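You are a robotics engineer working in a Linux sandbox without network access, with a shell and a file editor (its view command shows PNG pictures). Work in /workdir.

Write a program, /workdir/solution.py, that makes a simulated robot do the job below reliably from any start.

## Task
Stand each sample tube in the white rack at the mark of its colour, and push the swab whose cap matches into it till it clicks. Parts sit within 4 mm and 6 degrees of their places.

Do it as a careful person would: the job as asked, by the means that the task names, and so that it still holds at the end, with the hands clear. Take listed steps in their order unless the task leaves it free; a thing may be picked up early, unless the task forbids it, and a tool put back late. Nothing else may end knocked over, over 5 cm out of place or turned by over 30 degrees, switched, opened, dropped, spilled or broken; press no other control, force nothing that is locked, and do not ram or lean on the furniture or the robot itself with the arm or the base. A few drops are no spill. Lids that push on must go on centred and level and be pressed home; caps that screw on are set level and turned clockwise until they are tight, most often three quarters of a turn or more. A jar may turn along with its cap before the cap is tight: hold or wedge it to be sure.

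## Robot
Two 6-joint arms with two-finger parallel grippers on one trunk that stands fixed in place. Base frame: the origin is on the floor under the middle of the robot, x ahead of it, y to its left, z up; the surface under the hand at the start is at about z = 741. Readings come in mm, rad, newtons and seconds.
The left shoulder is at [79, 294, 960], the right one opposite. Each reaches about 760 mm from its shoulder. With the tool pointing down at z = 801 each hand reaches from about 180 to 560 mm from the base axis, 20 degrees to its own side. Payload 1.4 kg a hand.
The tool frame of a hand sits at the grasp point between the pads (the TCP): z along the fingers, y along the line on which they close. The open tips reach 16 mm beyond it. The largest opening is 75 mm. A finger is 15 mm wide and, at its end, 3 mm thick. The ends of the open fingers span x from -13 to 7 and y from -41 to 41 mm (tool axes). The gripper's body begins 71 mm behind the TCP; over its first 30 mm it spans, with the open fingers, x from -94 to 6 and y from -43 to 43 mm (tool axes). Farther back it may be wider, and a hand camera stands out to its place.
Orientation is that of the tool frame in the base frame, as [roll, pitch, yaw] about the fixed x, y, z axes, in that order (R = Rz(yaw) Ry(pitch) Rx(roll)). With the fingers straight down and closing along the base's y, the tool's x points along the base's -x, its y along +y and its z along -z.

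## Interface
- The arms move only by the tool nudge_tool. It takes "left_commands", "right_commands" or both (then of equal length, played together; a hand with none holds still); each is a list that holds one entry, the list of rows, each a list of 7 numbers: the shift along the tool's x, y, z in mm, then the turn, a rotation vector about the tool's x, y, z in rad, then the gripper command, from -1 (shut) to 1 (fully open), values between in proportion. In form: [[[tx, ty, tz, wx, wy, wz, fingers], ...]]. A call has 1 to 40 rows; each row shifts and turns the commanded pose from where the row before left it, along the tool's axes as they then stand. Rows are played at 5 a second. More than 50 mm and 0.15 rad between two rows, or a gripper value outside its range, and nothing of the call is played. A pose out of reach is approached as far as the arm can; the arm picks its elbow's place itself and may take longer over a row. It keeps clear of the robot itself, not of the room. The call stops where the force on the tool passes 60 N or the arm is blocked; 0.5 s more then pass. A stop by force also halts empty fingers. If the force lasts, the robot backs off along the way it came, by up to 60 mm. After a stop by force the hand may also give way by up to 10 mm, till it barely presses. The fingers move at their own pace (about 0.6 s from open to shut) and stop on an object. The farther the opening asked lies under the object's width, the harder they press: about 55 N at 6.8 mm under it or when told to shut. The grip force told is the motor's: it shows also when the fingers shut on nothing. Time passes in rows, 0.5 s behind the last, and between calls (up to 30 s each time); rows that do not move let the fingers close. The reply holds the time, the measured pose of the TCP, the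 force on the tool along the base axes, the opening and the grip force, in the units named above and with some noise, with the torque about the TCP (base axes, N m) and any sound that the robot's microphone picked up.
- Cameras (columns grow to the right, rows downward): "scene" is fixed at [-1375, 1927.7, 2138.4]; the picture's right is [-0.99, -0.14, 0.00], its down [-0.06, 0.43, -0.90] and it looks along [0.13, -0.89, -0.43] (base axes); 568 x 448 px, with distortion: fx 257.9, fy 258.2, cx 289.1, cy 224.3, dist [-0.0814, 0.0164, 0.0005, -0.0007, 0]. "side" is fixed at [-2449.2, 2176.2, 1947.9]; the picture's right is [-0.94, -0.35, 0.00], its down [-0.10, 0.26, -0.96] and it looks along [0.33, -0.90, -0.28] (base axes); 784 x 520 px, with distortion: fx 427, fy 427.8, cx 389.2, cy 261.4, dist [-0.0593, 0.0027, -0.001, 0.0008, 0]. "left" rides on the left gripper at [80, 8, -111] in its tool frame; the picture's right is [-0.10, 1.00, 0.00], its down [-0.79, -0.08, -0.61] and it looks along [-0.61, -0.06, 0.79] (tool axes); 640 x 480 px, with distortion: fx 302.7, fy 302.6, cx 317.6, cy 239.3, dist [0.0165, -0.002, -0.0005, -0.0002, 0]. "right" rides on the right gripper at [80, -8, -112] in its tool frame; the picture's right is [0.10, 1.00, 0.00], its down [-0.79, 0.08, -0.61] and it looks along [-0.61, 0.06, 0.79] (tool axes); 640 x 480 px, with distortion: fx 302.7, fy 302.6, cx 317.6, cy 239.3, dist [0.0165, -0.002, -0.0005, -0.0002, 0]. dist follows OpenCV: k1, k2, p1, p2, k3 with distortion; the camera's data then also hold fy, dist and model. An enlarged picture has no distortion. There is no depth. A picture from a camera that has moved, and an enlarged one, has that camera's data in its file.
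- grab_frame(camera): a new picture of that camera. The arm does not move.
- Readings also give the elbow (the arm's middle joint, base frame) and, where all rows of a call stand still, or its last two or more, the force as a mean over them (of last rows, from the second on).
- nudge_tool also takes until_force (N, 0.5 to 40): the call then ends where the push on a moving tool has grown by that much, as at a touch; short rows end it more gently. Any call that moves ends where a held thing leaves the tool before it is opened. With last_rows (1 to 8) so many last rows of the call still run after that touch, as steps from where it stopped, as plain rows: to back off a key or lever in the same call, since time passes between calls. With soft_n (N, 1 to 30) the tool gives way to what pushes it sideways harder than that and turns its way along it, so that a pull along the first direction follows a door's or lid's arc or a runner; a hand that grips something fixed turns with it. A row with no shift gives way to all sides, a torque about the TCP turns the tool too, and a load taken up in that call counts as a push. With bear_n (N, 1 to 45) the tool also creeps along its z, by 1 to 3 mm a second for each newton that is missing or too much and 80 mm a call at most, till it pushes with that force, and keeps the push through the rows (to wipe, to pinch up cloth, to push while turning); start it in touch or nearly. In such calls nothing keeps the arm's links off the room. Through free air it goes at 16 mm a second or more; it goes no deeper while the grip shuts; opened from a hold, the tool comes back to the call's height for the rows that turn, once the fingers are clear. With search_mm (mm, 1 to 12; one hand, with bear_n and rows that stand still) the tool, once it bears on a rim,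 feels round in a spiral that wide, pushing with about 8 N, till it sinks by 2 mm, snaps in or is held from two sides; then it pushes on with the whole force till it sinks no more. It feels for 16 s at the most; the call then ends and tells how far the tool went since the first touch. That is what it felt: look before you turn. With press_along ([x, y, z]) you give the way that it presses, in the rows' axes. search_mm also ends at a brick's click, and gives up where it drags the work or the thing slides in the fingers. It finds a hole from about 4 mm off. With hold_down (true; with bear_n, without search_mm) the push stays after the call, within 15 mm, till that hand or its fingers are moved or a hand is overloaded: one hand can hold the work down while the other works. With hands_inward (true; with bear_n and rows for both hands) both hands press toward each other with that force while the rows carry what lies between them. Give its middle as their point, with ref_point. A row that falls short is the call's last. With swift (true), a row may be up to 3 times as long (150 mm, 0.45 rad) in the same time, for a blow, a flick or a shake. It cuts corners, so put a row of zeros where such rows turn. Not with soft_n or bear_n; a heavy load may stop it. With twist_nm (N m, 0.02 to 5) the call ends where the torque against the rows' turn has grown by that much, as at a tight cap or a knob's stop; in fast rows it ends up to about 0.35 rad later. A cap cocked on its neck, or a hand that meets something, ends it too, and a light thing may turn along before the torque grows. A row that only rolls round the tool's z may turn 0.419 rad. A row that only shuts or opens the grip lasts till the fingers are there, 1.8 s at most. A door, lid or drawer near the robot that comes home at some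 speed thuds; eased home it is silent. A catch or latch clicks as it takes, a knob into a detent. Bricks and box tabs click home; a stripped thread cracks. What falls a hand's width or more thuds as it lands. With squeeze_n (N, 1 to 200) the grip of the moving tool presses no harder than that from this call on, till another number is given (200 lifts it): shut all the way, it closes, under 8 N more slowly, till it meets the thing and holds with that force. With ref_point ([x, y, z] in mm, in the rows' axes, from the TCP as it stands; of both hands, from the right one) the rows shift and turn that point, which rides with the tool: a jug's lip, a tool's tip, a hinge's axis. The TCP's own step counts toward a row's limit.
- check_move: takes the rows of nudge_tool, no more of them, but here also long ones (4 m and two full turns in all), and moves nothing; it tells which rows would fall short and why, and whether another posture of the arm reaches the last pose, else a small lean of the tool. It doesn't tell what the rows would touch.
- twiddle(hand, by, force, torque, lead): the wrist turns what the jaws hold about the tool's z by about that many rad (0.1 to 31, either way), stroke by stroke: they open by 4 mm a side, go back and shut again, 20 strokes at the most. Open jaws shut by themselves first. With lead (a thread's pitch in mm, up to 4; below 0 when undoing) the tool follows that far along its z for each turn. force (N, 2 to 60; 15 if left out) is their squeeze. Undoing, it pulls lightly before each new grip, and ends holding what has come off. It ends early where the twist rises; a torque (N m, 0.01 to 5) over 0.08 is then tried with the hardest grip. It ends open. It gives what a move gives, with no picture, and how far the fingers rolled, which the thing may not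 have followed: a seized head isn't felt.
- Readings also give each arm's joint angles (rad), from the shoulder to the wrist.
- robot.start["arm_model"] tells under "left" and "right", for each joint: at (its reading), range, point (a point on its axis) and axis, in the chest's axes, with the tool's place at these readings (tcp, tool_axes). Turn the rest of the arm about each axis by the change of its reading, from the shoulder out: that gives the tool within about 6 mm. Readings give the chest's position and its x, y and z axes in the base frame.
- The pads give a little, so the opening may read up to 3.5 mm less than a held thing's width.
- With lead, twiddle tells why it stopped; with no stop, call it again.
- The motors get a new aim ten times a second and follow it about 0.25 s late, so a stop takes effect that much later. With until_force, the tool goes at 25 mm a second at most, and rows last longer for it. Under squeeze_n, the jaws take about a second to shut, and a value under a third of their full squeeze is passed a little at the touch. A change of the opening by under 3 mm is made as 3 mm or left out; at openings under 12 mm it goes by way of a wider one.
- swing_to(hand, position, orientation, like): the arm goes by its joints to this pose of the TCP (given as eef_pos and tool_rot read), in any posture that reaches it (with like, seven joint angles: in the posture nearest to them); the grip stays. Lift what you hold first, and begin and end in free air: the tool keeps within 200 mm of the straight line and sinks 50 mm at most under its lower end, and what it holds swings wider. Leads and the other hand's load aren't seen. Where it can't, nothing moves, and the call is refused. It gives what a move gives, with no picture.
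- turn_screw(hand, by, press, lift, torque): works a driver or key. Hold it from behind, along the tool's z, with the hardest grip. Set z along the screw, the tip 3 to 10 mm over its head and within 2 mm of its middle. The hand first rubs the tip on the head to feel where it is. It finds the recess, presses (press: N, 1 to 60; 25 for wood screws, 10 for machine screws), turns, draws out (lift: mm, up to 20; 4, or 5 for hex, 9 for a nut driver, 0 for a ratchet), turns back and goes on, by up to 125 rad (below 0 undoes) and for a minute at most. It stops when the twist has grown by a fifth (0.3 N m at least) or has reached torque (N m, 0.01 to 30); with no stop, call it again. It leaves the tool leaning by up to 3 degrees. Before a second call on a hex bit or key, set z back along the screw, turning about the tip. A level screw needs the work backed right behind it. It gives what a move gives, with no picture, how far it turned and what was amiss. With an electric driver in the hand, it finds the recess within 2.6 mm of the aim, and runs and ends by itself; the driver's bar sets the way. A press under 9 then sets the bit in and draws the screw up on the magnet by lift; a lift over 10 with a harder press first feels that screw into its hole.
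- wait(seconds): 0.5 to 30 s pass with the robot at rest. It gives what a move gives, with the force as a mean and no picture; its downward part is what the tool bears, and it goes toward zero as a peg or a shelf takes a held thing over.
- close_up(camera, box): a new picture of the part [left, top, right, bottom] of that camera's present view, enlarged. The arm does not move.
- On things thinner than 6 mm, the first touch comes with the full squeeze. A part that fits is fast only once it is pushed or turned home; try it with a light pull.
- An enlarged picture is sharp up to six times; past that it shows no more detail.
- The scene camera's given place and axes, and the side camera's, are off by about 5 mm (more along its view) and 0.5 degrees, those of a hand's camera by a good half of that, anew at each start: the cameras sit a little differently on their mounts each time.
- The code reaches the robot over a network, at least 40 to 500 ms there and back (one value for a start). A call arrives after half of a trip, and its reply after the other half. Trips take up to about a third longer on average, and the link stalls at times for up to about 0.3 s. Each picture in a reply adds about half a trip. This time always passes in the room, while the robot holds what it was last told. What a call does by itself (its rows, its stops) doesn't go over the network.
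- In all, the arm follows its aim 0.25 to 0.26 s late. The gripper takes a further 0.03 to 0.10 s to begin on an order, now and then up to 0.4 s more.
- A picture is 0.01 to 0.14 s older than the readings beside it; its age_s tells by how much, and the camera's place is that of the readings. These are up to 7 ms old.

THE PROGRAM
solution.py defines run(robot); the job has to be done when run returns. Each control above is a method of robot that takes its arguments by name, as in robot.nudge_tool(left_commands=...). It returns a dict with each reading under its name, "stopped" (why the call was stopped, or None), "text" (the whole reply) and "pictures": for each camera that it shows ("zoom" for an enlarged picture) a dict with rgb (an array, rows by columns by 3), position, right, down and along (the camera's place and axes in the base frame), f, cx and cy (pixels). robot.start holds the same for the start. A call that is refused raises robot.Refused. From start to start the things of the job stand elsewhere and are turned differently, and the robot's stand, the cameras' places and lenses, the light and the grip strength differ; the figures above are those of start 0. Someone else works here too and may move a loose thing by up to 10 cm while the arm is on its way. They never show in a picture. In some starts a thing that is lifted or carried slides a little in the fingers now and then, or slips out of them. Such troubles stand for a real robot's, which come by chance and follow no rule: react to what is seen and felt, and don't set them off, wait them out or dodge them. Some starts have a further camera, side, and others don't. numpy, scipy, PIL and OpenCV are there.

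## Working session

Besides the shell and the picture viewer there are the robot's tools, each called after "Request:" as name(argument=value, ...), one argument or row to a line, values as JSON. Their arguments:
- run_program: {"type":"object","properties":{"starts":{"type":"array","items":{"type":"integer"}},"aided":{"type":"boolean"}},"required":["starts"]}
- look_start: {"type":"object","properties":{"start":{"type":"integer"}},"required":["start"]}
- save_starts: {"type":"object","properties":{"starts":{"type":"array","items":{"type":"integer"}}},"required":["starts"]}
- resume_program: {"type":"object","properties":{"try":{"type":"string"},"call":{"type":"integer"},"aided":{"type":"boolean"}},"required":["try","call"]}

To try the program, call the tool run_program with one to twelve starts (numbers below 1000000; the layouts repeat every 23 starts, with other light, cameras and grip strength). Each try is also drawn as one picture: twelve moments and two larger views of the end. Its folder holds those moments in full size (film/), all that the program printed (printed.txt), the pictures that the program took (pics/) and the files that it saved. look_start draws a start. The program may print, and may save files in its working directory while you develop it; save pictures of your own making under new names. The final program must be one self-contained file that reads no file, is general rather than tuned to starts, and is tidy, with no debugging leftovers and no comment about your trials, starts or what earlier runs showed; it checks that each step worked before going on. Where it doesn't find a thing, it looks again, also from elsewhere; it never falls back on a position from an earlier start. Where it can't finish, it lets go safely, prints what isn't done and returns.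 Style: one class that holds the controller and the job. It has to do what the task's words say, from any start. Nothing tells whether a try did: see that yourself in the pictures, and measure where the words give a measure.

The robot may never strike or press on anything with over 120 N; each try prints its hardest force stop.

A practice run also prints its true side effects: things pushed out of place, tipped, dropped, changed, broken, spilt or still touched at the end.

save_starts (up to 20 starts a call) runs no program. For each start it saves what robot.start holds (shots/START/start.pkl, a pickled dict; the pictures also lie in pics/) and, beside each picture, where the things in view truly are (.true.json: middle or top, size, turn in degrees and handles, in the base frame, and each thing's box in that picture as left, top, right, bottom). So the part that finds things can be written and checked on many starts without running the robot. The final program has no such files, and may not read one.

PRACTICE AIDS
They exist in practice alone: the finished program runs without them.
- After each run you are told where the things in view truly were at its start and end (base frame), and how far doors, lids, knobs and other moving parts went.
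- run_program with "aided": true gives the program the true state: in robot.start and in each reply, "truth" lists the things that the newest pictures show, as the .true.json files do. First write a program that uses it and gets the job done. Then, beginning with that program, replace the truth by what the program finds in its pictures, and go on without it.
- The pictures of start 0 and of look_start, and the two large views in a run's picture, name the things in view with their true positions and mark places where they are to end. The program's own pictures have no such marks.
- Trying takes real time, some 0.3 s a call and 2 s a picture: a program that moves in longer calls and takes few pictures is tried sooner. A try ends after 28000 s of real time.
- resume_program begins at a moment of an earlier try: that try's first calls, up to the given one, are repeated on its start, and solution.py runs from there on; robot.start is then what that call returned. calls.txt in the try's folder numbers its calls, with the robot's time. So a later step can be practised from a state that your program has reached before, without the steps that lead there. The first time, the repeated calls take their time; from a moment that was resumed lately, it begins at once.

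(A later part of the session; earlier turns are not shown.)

Request:
run_program(
  starts=[242,243,244,245,246,247,248,249,250,251,252],
)

```text
start 242: the program ran to its end; ended at 674 s after 463 calls; force stops 0; side effects: none; picture: runs/038_start242/film.png
truly, at the start (base frame, mm): red banded tube middle [471.0, 178.0, 786.0], turned -88.0 degrees; yellow banded tube middle [342.0, 173.0, 786.0], turned -88.0 degrees; green banded tube middle [514.0, 180.0, 786.0], turned -88.0 degrees; blue banded tube middle [385.0, 175.0, 786.0], turned -88.0 degrees; purple banded tube middle [428.0, 177.0, 786.0], turned -88.0 degrees; red capped swab middle [455.0, -238.0, 794.0], turned -67.0 degrees; yellow capped swab middle [574.0, -187.0, 794.0], turned -67.0 degrees; green capped swab middle [495.0, -221.0, 794.0], turned -67.0 degrees; blue capped swab middle [416.0, -255.0, 794.0], turned -67.0 degrees; purple capped swab middle [534.0, -204.0, 794.0], turned -67.0 degrees; label card middle [393.0, 450.0, 765.0], turned -94.0 degrees; label block middle [408.0, 449.0, 750.0], turned -94.0 degrees; teal swab middle [535.0, 449.0, 749.0], turned -4.0 degrees; teal swab middle [534.0, 426.0, 749.0], turned -4.0 degrees; teal swab middle [537.0, 472.0, 749.0], turned -4.0 degrees; teal swab middle [538.0, 495.0, 749.0], turned -4.0 degrees
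truly, at the end (base frame, mm): red banded tube middle [478.0, 46.0, 787.0], turned -81.0 degrees; yellow banded tube middle [475.0, 0.0, 787.0], turned -80.0 degrees; green banded tube middle [472.0, -46.0, 787.0], turned -84.0 degrees; blue banded tube middle [468.0, -92.0, 787.0], turned -98.0 degrees; purple banded tube middle [465.0, -138.0, 787.0], turned -109.0 degrees; red capped swab middle [477.0, 46.0, 806.0], turned -65.0 degrees; yellow capped swab middle [475.0, 0.0, 806.0], turned -73.0 degrees; green capped swab middle [472.0, -46.0, 806.0], turned -63.0 degrees; blue capped swab middle [468.0, -92.0, 806.0], turned -72.0 degrees; purple capped swab middle [465.0, -138.0, 806.0], turned -70.0 degrees; label card middle [393.0, 450.0, 765.0], turned -94.0 degrees; label block middle [408.0, 449.0, 750.0], turned -94.0 degrees; grey tube block middle [432.0, 175.0, 750.0], turned -87.0 degrees; swab stand middle [495.0, -221.0, 778.0], turned -67.0 degrees; teal swab middle [529.0, 356.0, 749.0], turned -4.0 degrees; teal swab middle [530.0, 379.0, 749.0], turned -4.0 degrees

start 243: the program ran to its end; ended at 719 s after 453 calls; force stops 0; side effects: none; picture: runs/038_start243/film.png
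truly, at the start (base frame, mm): red banded tube middle [489.0, 377.0, 778.0], turned -69.0 degrees; yellow banded tube middle [378.0, 333.0, 778.0], turned -69.0 degrees; green banded tube middle [526.0, 391.0, 778.0], turned -69.0 degrees; blue banded tube middle [415.0, 348.0, 778.0], turned -69.0 degrees; purple banded tube middle [452.0, 362.0, 778.0], turned -69.0 degrees; red capped swab middle [549.0, -57.0, 786.0], turned -53.0 degrees; yellow capped swab middle [644.0, 14.0, 786.0], turned -53.0 degrees; green capped swab middle [580.0, -33.0, 786.0], turned -53.0 degrees; blue capped swab middle [517.0, -81.0, 786.0], turned -53.0 degrees; purple capped swab middle [612.0, -9.0, 786.0], turned -53.0 degrees; grey tube block middle [452.0, 362.0, 745.0], turned -69.0 degrees; label card middle [361.0, 620.0, 761.0], turned -86.0 degrees; teal swab middle [509.0, 543.0, 747.0], turned 4.0 degrees; label block middle [376.0, 621.0, 746.0], turned -86.0 degrees; teal swab middle [507.0, 567.0, 747.0], turned 4.0 degrees; oil stained swab middle [505.0, 591.0, 747.0], turned 4.0 degrees
truly, at the end (base frame, mm): red banded tube middle [503.0, 224.0, 779.0], turned -82.0 degrees; yellow banded tube middle [506.0, 181.0, 779.0], turned -76.0 degrees; green banded tube middle [509.0, 140.0, 779.0], turned -86.0 degrees; blue banded tube middle [512.0, 97.0, 779.0], turned -72.0 degrees; purple banded tube middle [515.0, 54.0, 779.0], turned -86.0 degrees; red capped swab middle [503.0, 224.0, 797.0], turned -17.0 degrees; yellow capped swab middle [506.0, 181.0, 797.0], turned -7.0 degrees; green capped swab middle [509.0, 140.0, 797.0], turned -43.0 degrees; blue capped swab middle [512.0, 97.0, 797.0], turned -58.0 degrees; purple capped swab middle [515.0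, 54.0, 797.0], turned -65.0 degrees; grey tube block middle [458.0, 364.0, 745.0], turned -68.0 degrees; label card middle [361.0, 620.0, 761.0], turned -86.0 degrees; label block middle [376.0, 621.0, 746.0], turned -86.0 degrees; teal swab middle [509.0, 543.0, 747.0], turned 4.0 degrees; teal swab middle [507.0, 567.0, 747.0], turned 4.0 degrees; oil stained swab middle [505.0, 591.0, 747.0], turned 4.0 degrees

start 244: the program ran to its end; ended at 632 s after 410 calls; force stops 0; side effects: none; picture: runs/038_start244/film.png
truly, at the start (base frame, mm): red banded tube middle [324.0, 174.0, 785.0], turned -12.0 degrees; yellow banded tube middle [297.0, 43.0, 785.0], turned -12.0 degrees; green banded tube middle [333.0, 218.0, 785.0], turned -12.0 degrees; blue banded tube middle [306.0, 87.0, 785.0], turned -12.0 degrees; purple banded tube middle [315.0, 131.0, 785.0], turned -12.0 degrees; red capped swab middle [546.0, -157.0, 794.0], turned -36.0 degrees; yellow capped swab middle [625.0, -49.0, 794.0], turned -36.0 degrees; green capped swab middle [573.0, -121.0, 794.0], turned -36.0 degrees; blue capped swab middle [520.0, -193.0, 794.0], turned -36.0 degrees; purple capped swab middle [599.0, -85.0, 794.0], turned -36.0 degrees; grey tube block middle [315.0, 131.0, 748.0], turned -12.0 degrees; sample swab leaflet middle [566.0, 239.0, 873.0], turned -37.0 degrees; label block middle [28.0, 301.0, 747.0], turned -41.0 degrees
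truly, at the end (base frame, mm): yellow banded tube middle [425.0, 85.0, 786.0], turned 64.0 degrees; green banded tube middle [461.0, 52.0, 786.0], turned 30.0 degrees; blue banded tube middle [497.0, 21.0, 786.0], turned -26.0 degrees; purple banded tube middle [533.0, -11.0, 786.0], turned -26.0 degrees; red capped swab middle [389.0, 116.0, 806.0], turned -1.0 degrees; yellow capped swab middle [425.0, 85.0, 806.0], turned -14.0 degrees; green capped swab middle [461.0, 52.0, 806.0], turned -10.0 degrees; blue capped swab middle [497.0, 21.0, 806.0], turned -4.0 degrees; purple capped swab middle [533.0, -11.0, 806.0], turned -13.0 degrees; grey tube block middle [315.0, 131.0, 748.0], turned -12.0 degrees; label block middle [28.0, 301.0, 747.0], turned -41.0 degrees; sample swab leaflet middle [566.0, 239.0, 873.0], turned -37.0 degrees; travel case leaflet middle [124.0, 716.0, 873.0], turned -41.0 degrees; swab stand middle [573.0, -121.0, 777.0], turned -36.0 degrees

start 245: the program ran to its end; ended at 584 s after 409 calls; force stops 0; side effects: none; picture: runs/038_start245/film.png
truly, at the start (base frame, mm): red banded tube middle [380.0, 305.0, 790.0], turned -120.0 degrees; yellow banded tube middle [272.0, 367.0, 790.0], turned -120.0 degrees; green banded tube middle [417.0, 285.0, 790.0], turned -120.0 degrees; blue banded tube middle [308.0, 346.0, 790.0], turned -120.0 degrees; purple banded tube middle [344.0, 326.0, 790.0], turned -120.0 degrees; red capped swab middle [367.0, -189.0, 798.0], turned -69.0 degrees; yellow capped swab middle [483.0, -144.0, 798.0], turned -69.0 degrees; green capped swab middle [405.0, -174.0, 798.0], turned -69.0 degrees; blue capped swab middle [328.0, -205.0, 798.0], turned -69.0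 degrees; grey tube block middle [344.0, 326.0, 755.0], turned -120.0 degrees; swab stand middle [405.0, -174.0, 782.0], turned -69.0 degrees; teal swab middle [412.0, 477.0, 755.0], turned 4.0 degrees; teal swab middle [411.0, 501.0, 755.0], turned 4.0 degrees; oil stained swab middle [409.0, 525.0, 755.0], turned 4.0 degrees; label card middle [265.0, 554.0, 771.0], turned -86.0 degrees; teal swab middle [407.0, 549.0, 755.0], turned 4.0 degrees
truly, at the end (base frame, mm): red banded tube middle [404.0, 162.0, 791.0], turned -123.0 degrees; yellow banded tube middle [408.0, 118.0, 791.0], turned -141.0 degrees; green banded tube middle [411.0, 73.0, 791.0], turned -123.0 degrees; blue banded tube middle [414.0, 29.0, 791.0], turned -143.0 degrees; purple banded tube middle [418.0, -15.0, 791.0], turned -131.0 degrees; red capped swab middle [404.0, 162.0, 809.0], turned -50.0 degrees; yellow capped swab middle [408.0, 118.0, 809.0], turned -66.0 degrees; green capped swab middle [411.0, 73.0, 809.0], turned -67.0 degrees; blue capped swab middle [414.0, 29.0, 809.0], turned -69.0 degrees; purple capped swab middle [418.0, -15.0, 809.0], turned -67.0 degrees; grey tube block middle [350.0, 326.0, 755.0], turned -120.0 degrees; label card middle [265.0, 554.0, 771.0], turned -86.0 degrees; label block middle [280.0, 555.0, 755.0], turned -86.0 degrees; swab stand middle [406.0, -173.0, 782.0], turned -69.0 degrees; swab rest middle [407.0, 549.0, 747.0], turned -86.0 degrees

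start 246: the program ran to its end; ended at 643 s after 450 calls; force stops 0; side effects: none; picture: runs/038_start246/film.png
truly, at the start (base frame, mm): red banded tube middle [508.0, 193.0, 783.0], turned -99.0 degrees; yellow banded tube middle [377.0, 214.0, 783.0], turned -99.0 degrees; green banded tube middle [552.0, 186.0, 783.0], turned -99.0 degrees; blue banded tube middle [421.0, 207.0, 783.0], turned -99.0 degrees; purple banded tube middle [465.0, 200.0, 783.0], turned -99.0 degrees; red capped swab middle [431.0, -212.0, 792.0], turned -77.0 degrees; yellow capped swab middle [561.0, -183.0, 792.0], turned -77.0 degrees; green capped swab middle [474.0, -202.0, 792.0], turned -77.0 degrees; blue capped swab middle [388.0, -222.0, 792.0], turned -77.0 degrees; purple capped swab middle [518.0, -192.0, 792.0], turned -77.0 degrees; label card middle [376.0, 490.0, 761.0], turned -88.0 degrees; label block middle [391.0, 490.0, 745.0], turned -88.0 degrees; swab stand middle [474.0, -202.0, 775.0], turned -77.0 degrees; teal swab middle [518.0, 480.0, 746.0], turned 2.0 degrees; oil stained swab middle [519.0, 454.0, 746.0], turned 2.0 degrees; teal swab middle [517.0, 506.0, 746.0], turned 2.0 degrees
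truly, at the end (base frame, mm): red banded tube middle [501.0, 98.0, 784.0], turned -90.0 degrees; yellow banded tube middle [503.0, 51.0, 784.0], turned -91.0 degrees; green banded tube middle [505.0, 4.0, 784.0], turned -92.0 degrees; blue banded tube middle [506.0, -43.0, 784.0], turned -109.0 degrees; purple banded tube middle [507.0, -90.0, 784.0], turned -106.0 degrees; red capped swab middle [501.0, 98.0, 803.0], turned -64.0 degrees; yellow capped swab middle [503.0, 51.0, 804.0], turned -60.0 degrees; green capped swab middle [505.0, 4.0, 804.0], turned -77.0 degrees; blue capped swab middle [506.0, -43.0, 804.0], turned -84.0 degrees; purple capped swab middle [507.0, -90.0, 804.0], turned -79.0 degrees; label card middle [376.0, 490.0, 761.0], turned -88.0 degrees; label block middle [391.0, 490.0, 745.0], turned -88.0 degrees; swab stand middle [475.0, -202.0, 775.0], turned -77.0 degrees; grey tube block middle [466.0, 199.0, 746.0], turned -99.0 degrees; swab rest middle [518.0, 480.0, 738.0], turned -88.0 degrees

start 247: the program ran to its end; ended at 652 s after 419 calls; force stops 0; side effects: none; picture: runs/038_start247/film.png
truly, at the start (base frame, mm): red banded tube middle [471.0, 169.0, 778.0], turned -98.0 degrees; yellow banded tube middle [352.0, 187.0, 778.0], turned -98.0 degrees; green banded tube middle [510.0, 163.0, 778.0], turned -98.0 degrees; blue banded tube middle [392.0, 181.0, 778.0], turned -98.0 degrees; purple banded tube middle [431.0, 175.0, 778.0], turned -98.0 degrees; red capped swab middle [293.0, -241.0, 786.0], turned -89.0 degrees; yellow capped swab middle [413.0, -238.0, 786.0], turned -89.0 degrees; green capped swab middle [333.0, -240.0, 786.0], turned -89.0 degrees; blue capped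 swab middle [253.0, -241.0, 786.0], turned -89.0 degrees; purple capped swab middle [373.0, -239.0, 786.0], turned -89.0 degrees; label card middle [309.0, 467.0, 761.0], turned -92.0 degrees; label block middle [324.0, 466.0, 745.0], turned -92.0 degrees; swab stand middle [333.0, -240.0, 771.0], turned -89.0 degrees; teal swab middle [450.0, 447.0, 746.0], turned -2.0 degrees; oil stained swab middle [449.0, 421.0, 746.0], turned -2.0 degrees; teal swab middle [451.0, 472.0, 746.0], turned -2.0 degrees
truly, at the end (base frame, mm): red banded tube middle [405.0, 59.0, 779.0], turned -96.0 degrees; yellow banded tube middle [404.0, 16.0, 779.0], turned -89.0 degrees; green banded tube middle [403.0, -27.0, 779.0], turned -97.0 degrees; blue banded tube middle [401.0, -70.0, 779.0], turned -92.0 degrees; purple banded tube middle [399.0, -112.0, 779.0], turned -104.0 degrees; red capped swab middle [405.0, 59.0, 796.0], turned -89.0 degrees; yellow capped swab middle [404.0, 16.0, 796.0], turned -91.0 degrees; green capped swab middle [403.0, -27.0, 796.0], turned -87.0 degrees; blue capped swab middle [401.0, -70.0, 796.0], turned -111.0 degrees; purple capped swab middle [399.0, -112.0, 796.0], turned -93.0 degrees; label card middle [309.0, 467.0, 761.0], turned -92.0 degrees; swab stand middle [333.0, -240.0, 771.0], turned -89.0 degrees; label block middle [324.0, 466.0, 745.0], turned -92.0 degrees; teal swab middle [448.0, 371.0, 746.0], turned -2.0 degrees; teal swab middle [449.0, 396.0, 746.0], turned -2.0 degrees; oil stained swab middle [449.0, 421.0, 746.0], turned -2.0 degrees

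start 248: the program ran to its end; ended at 683 s after 457 calls; force stops 0; side effects: none; picture: runs/038_start248/film.png
truly, at the start (base frame, mm): red banded tube middle [442.0, 237.0, 789.0], turned -75.0 degrees; yellow banded tube middle [311.0, 201.0, 789.0], turned -75.0 degrees; green banded tube middle [486.0, 249.0, 789.0], turned -75.0 degrees; blue banded tube middle [355.0, 213.0, 789.0], turned -75.0 degrees; purple banded tube middle [398.0, 225.0, 789.0], turned -75.0 degrees; red capped swab middle [332.0, -194.0, 798.0], turned -87.0 degrees; yellow capped swab middle [468.0, -187.0, 798.0], turned -87.0 degrees; green capped swab middle [378.0, -192.0, 798.0], turned -87.0 degrees; blue capped swab middle [287.0, -197.0, 798.0], turned -87.0 degrees; purple capped swab middle [423.0, -189.0, 798.0], turned -87.0 degrees; swab stand middle [378.0, -192.0, 780.0], turned -87.0 degrees; grey tube block middle [398.0, 225.0, 751.0], turned -75.0 degrees; teal swab middle [468.0, 433.0, 751.0], turned -5.0 degrees; teal swab middle [470.0, 458.0, 751.0], turned -5.0 degrees; sample swab leaflet middle [652.0, 76.0, 878.0], turned -94.0 degrees; label card middle [335.0, 535.0, 765.0], turned -95.0 degrees
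truly, at the end (base frame, mm): red banded tube middle [412.0, 134.0, 790.0], turned -75.0 degrees; yellow banded tube middle [408.0, 85.0, 790.0], turned -59.0 degrees; green banded tube middle [404.0, 36.0, 790.0], turned -86.0 degrees; blue banded tube middle [400.0, -12.0, 790.0], turned -71.0 degrees; purple banded tube middle [395.0, -60.0, 790.0], turned -80.0 degrees; red capped swab middle [412.0, 134.0, 810.0], turned -67.0 degrees; yellow capped swab middle [408.0, 85.0, 810.0], turned -74.0 degrees; green capped swab middle [404.0, 36.0, 810.0], turned -84.0 degrees; blue capped swab middle [400.0, -12.0, 810.0], turned -97.0 degrees; purple capped swab middle [395.0, -60.0, 810.0], turned -93.0 degrees; label card middle [335.0, 535.0, 765.0], turned -95.0 degrees; grey tube block middle [399.0, 225.0, 751.0], turned -75.0 degrees; label block middle [350.0, 533.0, 750.0], turned -95.0 degrees; swab stand middle [378.0, -192.0, 780.0], turned -87.0 degrees; swab rest middle [475.0, 507.0, 743.0], turned -95.0 degrees

start 249: the program ran to its end; ended at 706 s after 442 calls; force stops 0; side effects: none; picture: runs/038_start249/film.png
truly, at the start (base frame, mm): red banded tube middle [456.0, 254.0, 787.0], turned -98.0 degrees; yellow banded tube middle [335.0, 270.0, 787.0], turned -98.0 degrees; green banded tube middle [496.0, 248.0, 787.0], turned -98.0 degrees; blue banded tube middle [375.0, 265.0, 787.0], turned -98.0 degrees; purple banded tube middle [415.0, 259.0, 787.0], turned -98.0 degrees; red capped swab middle [452.0, -177.0, 795.0], turned -128.0 degrees; yellow capped swab middle [549.0, -252.0, 795.0], turned -128.0 degrees; green capped swab middle [484.0, -202.0, 795.0], turned -128.0 degrees; blue capped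 swab middle [420.0, -152.0, 795.0], turned -128.0 degrees; purple capped swab middle [517.0, -227.0, 795.0], turned -128.0 degrees; grey tube block middle [415.0, 259.0, 753.0], turned -98.0 degrees; teal swab middle [532.0, 410.0, 754.0], turned -2.0 degrees; label card middle [394.0, 505.0, 769.0], turned -92.0 degrees; teal swab middle [533.0, 435.0, 754.0], turned -2.0 degrees; label block middle [409.0, 505.0, 754.0], turned -92.0 degrees; swab stand middle [484.0, -202.0, 780.0], turned -128.0 degrees
truly, at the end (base frame, mm): red banded tube middle [487.0, 98.0, 788.0], turned -109.0 degrees; yellow banded tube middle [486.0, 55.0, 788.0], turned -101.0 degrees; green banded tube middle [484.0, 11.0, 788.0], turned -105.0 degrees; blue banded tube middle [482.0, -32.0, 788.0], turned -103.0 degrees; purple banded tube middle [480.0, -76.0, 788.0], turned -107.0 degrees; red capped swab middle [487.0, 98.0, 806.0], turned -135.0 degrees; yellow capped swab middle [486.0, 55.0, 806.0], turned -122.0 degrees; green capped swab middle [484.0, 11.0, 806.0], turned -132.0 degrees; blue capped swab middle [483.0, -32.0, 806.0], turned -150.0 degrees; purple capped swab middle [480.0, -76.0, 806.0], turned -132.0 degrees; label card middle [394.0, 505.0, 769.0], turned -92.0 degrees; grey tube block middle [420.0, 259.0, 753.0], turned -98.0 degrees; label block middle [409.0, 505.0, 754.0], turned -92.0 degrees; swab stand middle [486.0, -201.0, 780.0], turned -128.0 degrees; swab rest middle [535.0, 484.0, 746.0], turned -92.0 degrees

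start 250: the program ran to its end; ended at 751 s after 480 calls; force stops 0; side effects: none; picture: runs/038_start250/film.png
truly, at the start (base frame, mm): yellow banded tube middle [401.0, 235.0, 779.0], turned -125.0 degrees; blue banded tube middle [433.0, 213.0, 779.0], turned -125.0 degrees; blue capped swab middle [413.0, -285.0, 787.0], turned -109.0 degrees; label card middle [444.0, 453.0, 763.0], turned -95.0 degrees; label block middle [459.0, 451.0, 748.0], turned -95.0 degrees; swab stand middle [487.0, -310.0, 772.0], turned -109.0 degrees; teal swab middle [584.0, 425.0, 748.0], turned -5.0 degrees; oil stained swab middle [582.0, 400.0, 748.0], turned -5.0 degrees; teal swab middle [587.0, 449.0, 748.0], turned -5.0 degrees; teal swab middle [580.0, 375.0, 748.0], turned -5.0 degrees; teal swab middle [589.0, 474.0, 748.0], turned -5.0 degrees; grey tube block middle [465.0, 191.0, 747.0], turned -125.0 degrees; teal swab middle [577.0, 350.0, 748.0], turned -5.0 degrees; swab rest middle [584.0, 425.0, 740.0], turned -95.0 degrees; teal swab middle [591.0, 499.0, 748.0], turned -5.0 degrees
truly, at the end (base frame, mm): red banded tube middle [518.0, 37.0, 780.0], turned -125.0 degrees; yellow banded tube middle [515.0, -4.0, 780.0], turned -127.0 degrees; green banded tube middle [510.0, -46.0, 780.0], turned -123.0 degrees; blue banded tube middle [507.0, -87.0, 780.0], turned -139.0 degrees; purple banded tube middle [503.0, -129.0, 780.0], turned -168.0 degrees; red capped swab middle [518.0, 37.0, 797.0], turned -91.0 degrees; yellow capped swab middle [515.0, -4.0, 797.0], turned -101.0 degrees; green capped swab middle [510.0, -46.0, 797.0], turned -94.0 degrees; blue capped swab middle [507.0, -87.0, 797.0], turned -109.0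 degrees; purple capped swab middle [503.0, -129.0, 797.0], turned -106.0 degrees; label card middle [444.0, 453.0, 763.0], turned -95.0 degrees; label block middle [459.0, 451.0, 748.0], turned -95.0 degrees; swab stand middle [487.0, -309.0, 772.0], turned -109.0 degrees; grey tube block middle [467.0, 190.0, 747.0], turned -125.0 degrees; swab rest middle [584.0, 425.0, 740.0], turned -95.0 degrees

start 251: the program ran to its end; ended at 749 s after 506 calls; force stops 0; side effects: none; picture: runs/038_start251/film.png
truly, at the start (base frame, mm): red banded tube middle [540.0, 294.0, 794.0], turned -55.0 degrees; yellow banded tube middle [444.0, 226.0, 794.0], turned -55.0 degrees; green banded tube middle [573.0, 317.0, 794.0], turned -55.0 degrees; blue banded tube middle [476.0, 249.0, 794.0], turned -55.0 degrees; purple banded tube middle [508.0, 272.0, 794.0], turned -55.0 degrees; red capped swab middle [469.0, -163.0, 802.0], turned -49.0 degrees; yellow capped swab middle [558.0, -86.0, 802.0], turned -49.0 degrees; green capped swab middle [499.0, -137.0, 802.0], turned -49.0 degrees; blue capped swab middle [439.0, -188.0, 802.0], turned -49.0 degrees; purple capped swab middle [529.0, -111.0, 802.0], turned -49.0 degrees; label card middle [385.0, 576.0, 778.0], turned -85.0 degrees; label block middle [400.0, 577.0, 762.0], turned -85.0 degrees; teal swab middle [532.0, 521.0, 763.0], turned 5.0 degrees; oil stained swab middle [530.0, 547.0, 763.0], turned 5.0 degrees; teal swab middle [534.0, 495.0, 763.0], turned 5.0 degrees; teal swab middle [528.0, 573.0, 763.0], turned 5.0 degrees
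truly, at the end (base frame, mm): red banded tube middle [529.0, 181.0, 795.0], turned -52.0 degrees; yellow banded tube middle [533.0, 139.0, 795.0], turned -52.0 degrees; green banded tube middle [537.0, 96.0, 795.0], turned -57.0 degrees; blue banded tube middle [540.0, 55.0, 795.0], turned -57.0 degrees; purple banded tube middle [543.0, 13.0, 795.0], turned -51.0 degrees; red capped swab middle [529.0, 181.0, 813.0], turned -1.0 degrees; yellow capped swab middle [533.0, 139.0, 813.0], turned -12.0 degrees; green capped swab middle [537.0, 96.0, 813.0], turned -8.0 degrees; blue capped swab middle [540.0, 55.0, 813.0], turned -51.0 degrees; purple capped swab middle [543.0, 13.0, 813.0], turned -57.0 degrees; label card middle [385.0, 576.0, 778.0], turned -85.0 degrees; label block middle [400.0, 577.0, 762.0], turned -85.0 degrees; grey tube block middle [514.0, 272.0, 761.0], turned -54.0 degrees; swab stand middle [500.0, -136.0, 787.0], turned -48.0 degrees; swab rest middle [528.0, 573.0, 755.0], turned -85.0 degrees; teal swab middle [524.0, 624.0, 763.0], turned 5.0 degrees

start 252: the program ran to its end; ended at 764 s after 433 calls; force stops 0; side effects: none; picture: runs/038_start252/film.png
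truly, at the start (base frame, mm): red banded tube middle [475.0, 265.0, 787.0], turned -102.0 degrees; yellow banded tube middle [344.0, 293.0, 787.0], turned -102.0 degrees; green banded tube middle [519.0, 256.0, 787.0], turned -102.0 degrees; blue banded tube middle [388.0, 283.0, 787.0], turned -102.0 degrees; purple banded tube middle [431.0, 274.0, 787.0], turned -102.0 degrees; red capped swab middle [400.0, -195.0, 796.0], turned -88.0 degrees; yellow capped swab middle [533.0, -190.0, 796.0], turned -88.0 degrees; green capped swab middle [444.0, -194.0, 796.0], turned -88.0 degrees; blue capped swab middle [355.0, -197.0, 796.0], turned -88.0 degrees; purple capped swab middle [489.0, -192.0, 796.0], turned -88.0 degrees; grey tube block middle [431.0, 274.0, 750.0], turned -102.0 degrees; swab stand middle [444.0, -194.0, 779.0], turned -88.0 degrees; teal swab middle [514.0, 450.0, 749.0], turned -5.0 degrees; label card middle [381.0, 552.0, 764.0], turned -95.0 degrees; teal swab middle [516.0, 475.0, 749.0], turned -5.0 degrees; label block middle [396.0, 551.0, 749.0], turned -95.0 degrees
truly, at the end (base frame, mm): red banded tube middle [458.0, 150.0, 788.0], turned -105.0 degrees; yellow banded tube middle [453.0, 102.0, 788.0], turned -110.0 degrees; green banded tube middle [449.0, 55.0, 788.0], turned -110.0 degrees; blue banded tube middle [444.0, 7.0, 788.0], turned -116.0 degrees; purple banded tube middle [440.0, -41.0, 788.0], turned -111.0 degrees; red capped swab middle [458.0, 150.0, 808.0], turned -84.0 degrees; yellow capped swab middle [453.0, 102.0, 808.0], turned -64.0 degrees; green capped swab middle [449.0, 55.0, 808.0], turned -87.0 degrees; blue capped swab middle [444.0, 7.0, 808.0], turned -93.0 degrees; purple capped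 swab middle [440.0, -41.0, 808.0], turned -88.0 degrees; grey tube block middle [436.0, 274.0, 750.0], turned -102.0 degrees; label card middle [381.0, 552.0, 764.0], turned -95.0 degrees; label block middle [396.0, 551.0, 749.0], turned -95.0 degrees; swab stand middle [449.0, -192.0, 779.0], turned -88.0 degrees; swab rest middle [521.0, 525.0, 741.0], turned -95.0 degrees
```

```bash
cd /workdir && for d in runs/037_* runs/038_*; do echo $d printed=$(wc -c < $d/printed.txt) grabs: $(grep grab_frame $d/calls.txt | awk '$1>25{printf $1" "}'); done; md5sum solution.py
```

```text
runs/037_start230 printed=0 grabs: 26
runs/037_start231 printed=0 grabs: 26
runs/037_start232 printed=0 grabs: 26
runs/037_start233 printed=0 grabs: 29 32
runs/037_start234 printed=0 grabs: 26
runs/037_start235 printed=0 grabs: 28 32 35 331 334
runs/037_start236 printed=0 grabs: 26
runs/037_start237 printed=0 grabs: 26
runs/037_start238 printed=0 grabs: 26
runs/037_start239 printed=0 grabs: 26 146 149
runs/037_start240 printed=0 grabs: 26
runs/037_start241 printed=0 grabs: 26
runs/038_start242 printed=0 grabs: 26
runs/038_start243 printed=0 grabs: 26
runs/038_start244 printed=0 grabs: 26
runs/038_start245 printed=0 grabs: 26
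runs/038_start246 printed=0 grabs: 26
runs/038_start247 printed=0 grabs: 26
runs/038_start248 printed=0 grabs: 26
runs/038_start249 printed=0 grabs: 26
runs/038_start250 printed=0 grabs: 26
runs/038_start251 printed=0 grabs: 29 32
runs/038_start252 printed=0 grabs: 28 32 35
fd761f28261a1006c6077f23ebefe5d4  solution.py
```

```bash
cd /workdir && cat fshow.py; python fshow.py 037_start235 316 345 4; cp tmp/s.png tmp/s1.png; python fshow.py 037_start239 130 160 4; cp tmp/s.png tmp/s2.png; sed -n 316,346p runs/037_start235/calls.txt | grep -v check | awk '{printf $1":"substr($4,1,5)" "}'; echo; sed -n 130,161p runs/037_start239/calls.txt | grep -v check| awk '{printf $1":"substr($4,1,5)" "}'; python fshow.py 038_start244 340 375 4; cp tmp/s.png tmp/s3.png
```

```text
import sys,glob,cv2,numpy as np,os
run=sys.argv[1]; a,b=int(sys.argv[2]),int(sys.argv[3]); cols=int(sys.argv[4]) if len(sys.argv)>4 else 4
calls=[l.split() for l in open(f'runs/{run}/calls.txt')]
pc=[(int(c[0]),c[1]) for c in calls if c[3] in('grab_frame','close_up')]
pics=sorted([p for p in glob.glob(f'runs/{run}/pics/*.png') if not os.path.basename(p).startswith('000_')],key=lambda p:int(os.path.basename(p).split('_')[0]))
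print(len(pc),len(pics))
ims=[]
for (c,t),p in zip(pc,pics):
    if a<=c<=b:
        im=cv2.resize(cv2.imread(p),(400,300),interpolation=cv2.INTER_AREA)[::-1,::-1].copy()
        cv2.putText(im,f'{c} {t}s',(4,16),0,.55,(255,255,255),2); ims.append(im)
while len(ims)%cols: ims.append(0*ims[0])
cv2.imwrite('tmp/s.png',np.vstack([np.hstack(ims[i:i+cols]) for i in range(0,len(ims),cols)]))
106 106
105 105
316:nudge 317:close 318:nudge 319:nudge 320:close 321:nudge 322:nudge 323:nudge 324:nudge 325:close 326:nudge 327:nudge 328:close 329:nudge 330:nudge 331:grab_ 332:nudge 333:nudge 334:grab_ 340:nudge 341:nudge 342:close 343:nudge 344:nudge 345:nudge 346:close 
130:close 132:nudge 133:nudge 134:nudge 135:close 136:nudge 137:nudge 138:close 139:nudge 140:close 141:nudge 142:nudge 143:close 144:nudge 145:nudge 146:grab_ 147:nudge 148:nudge 149:grab_ 152:nudge 153:nudge 154:close 155:nudge 156:nudge 157:close 158:nudge 159:nudge 160:nudge 161:nudge 95 95
```

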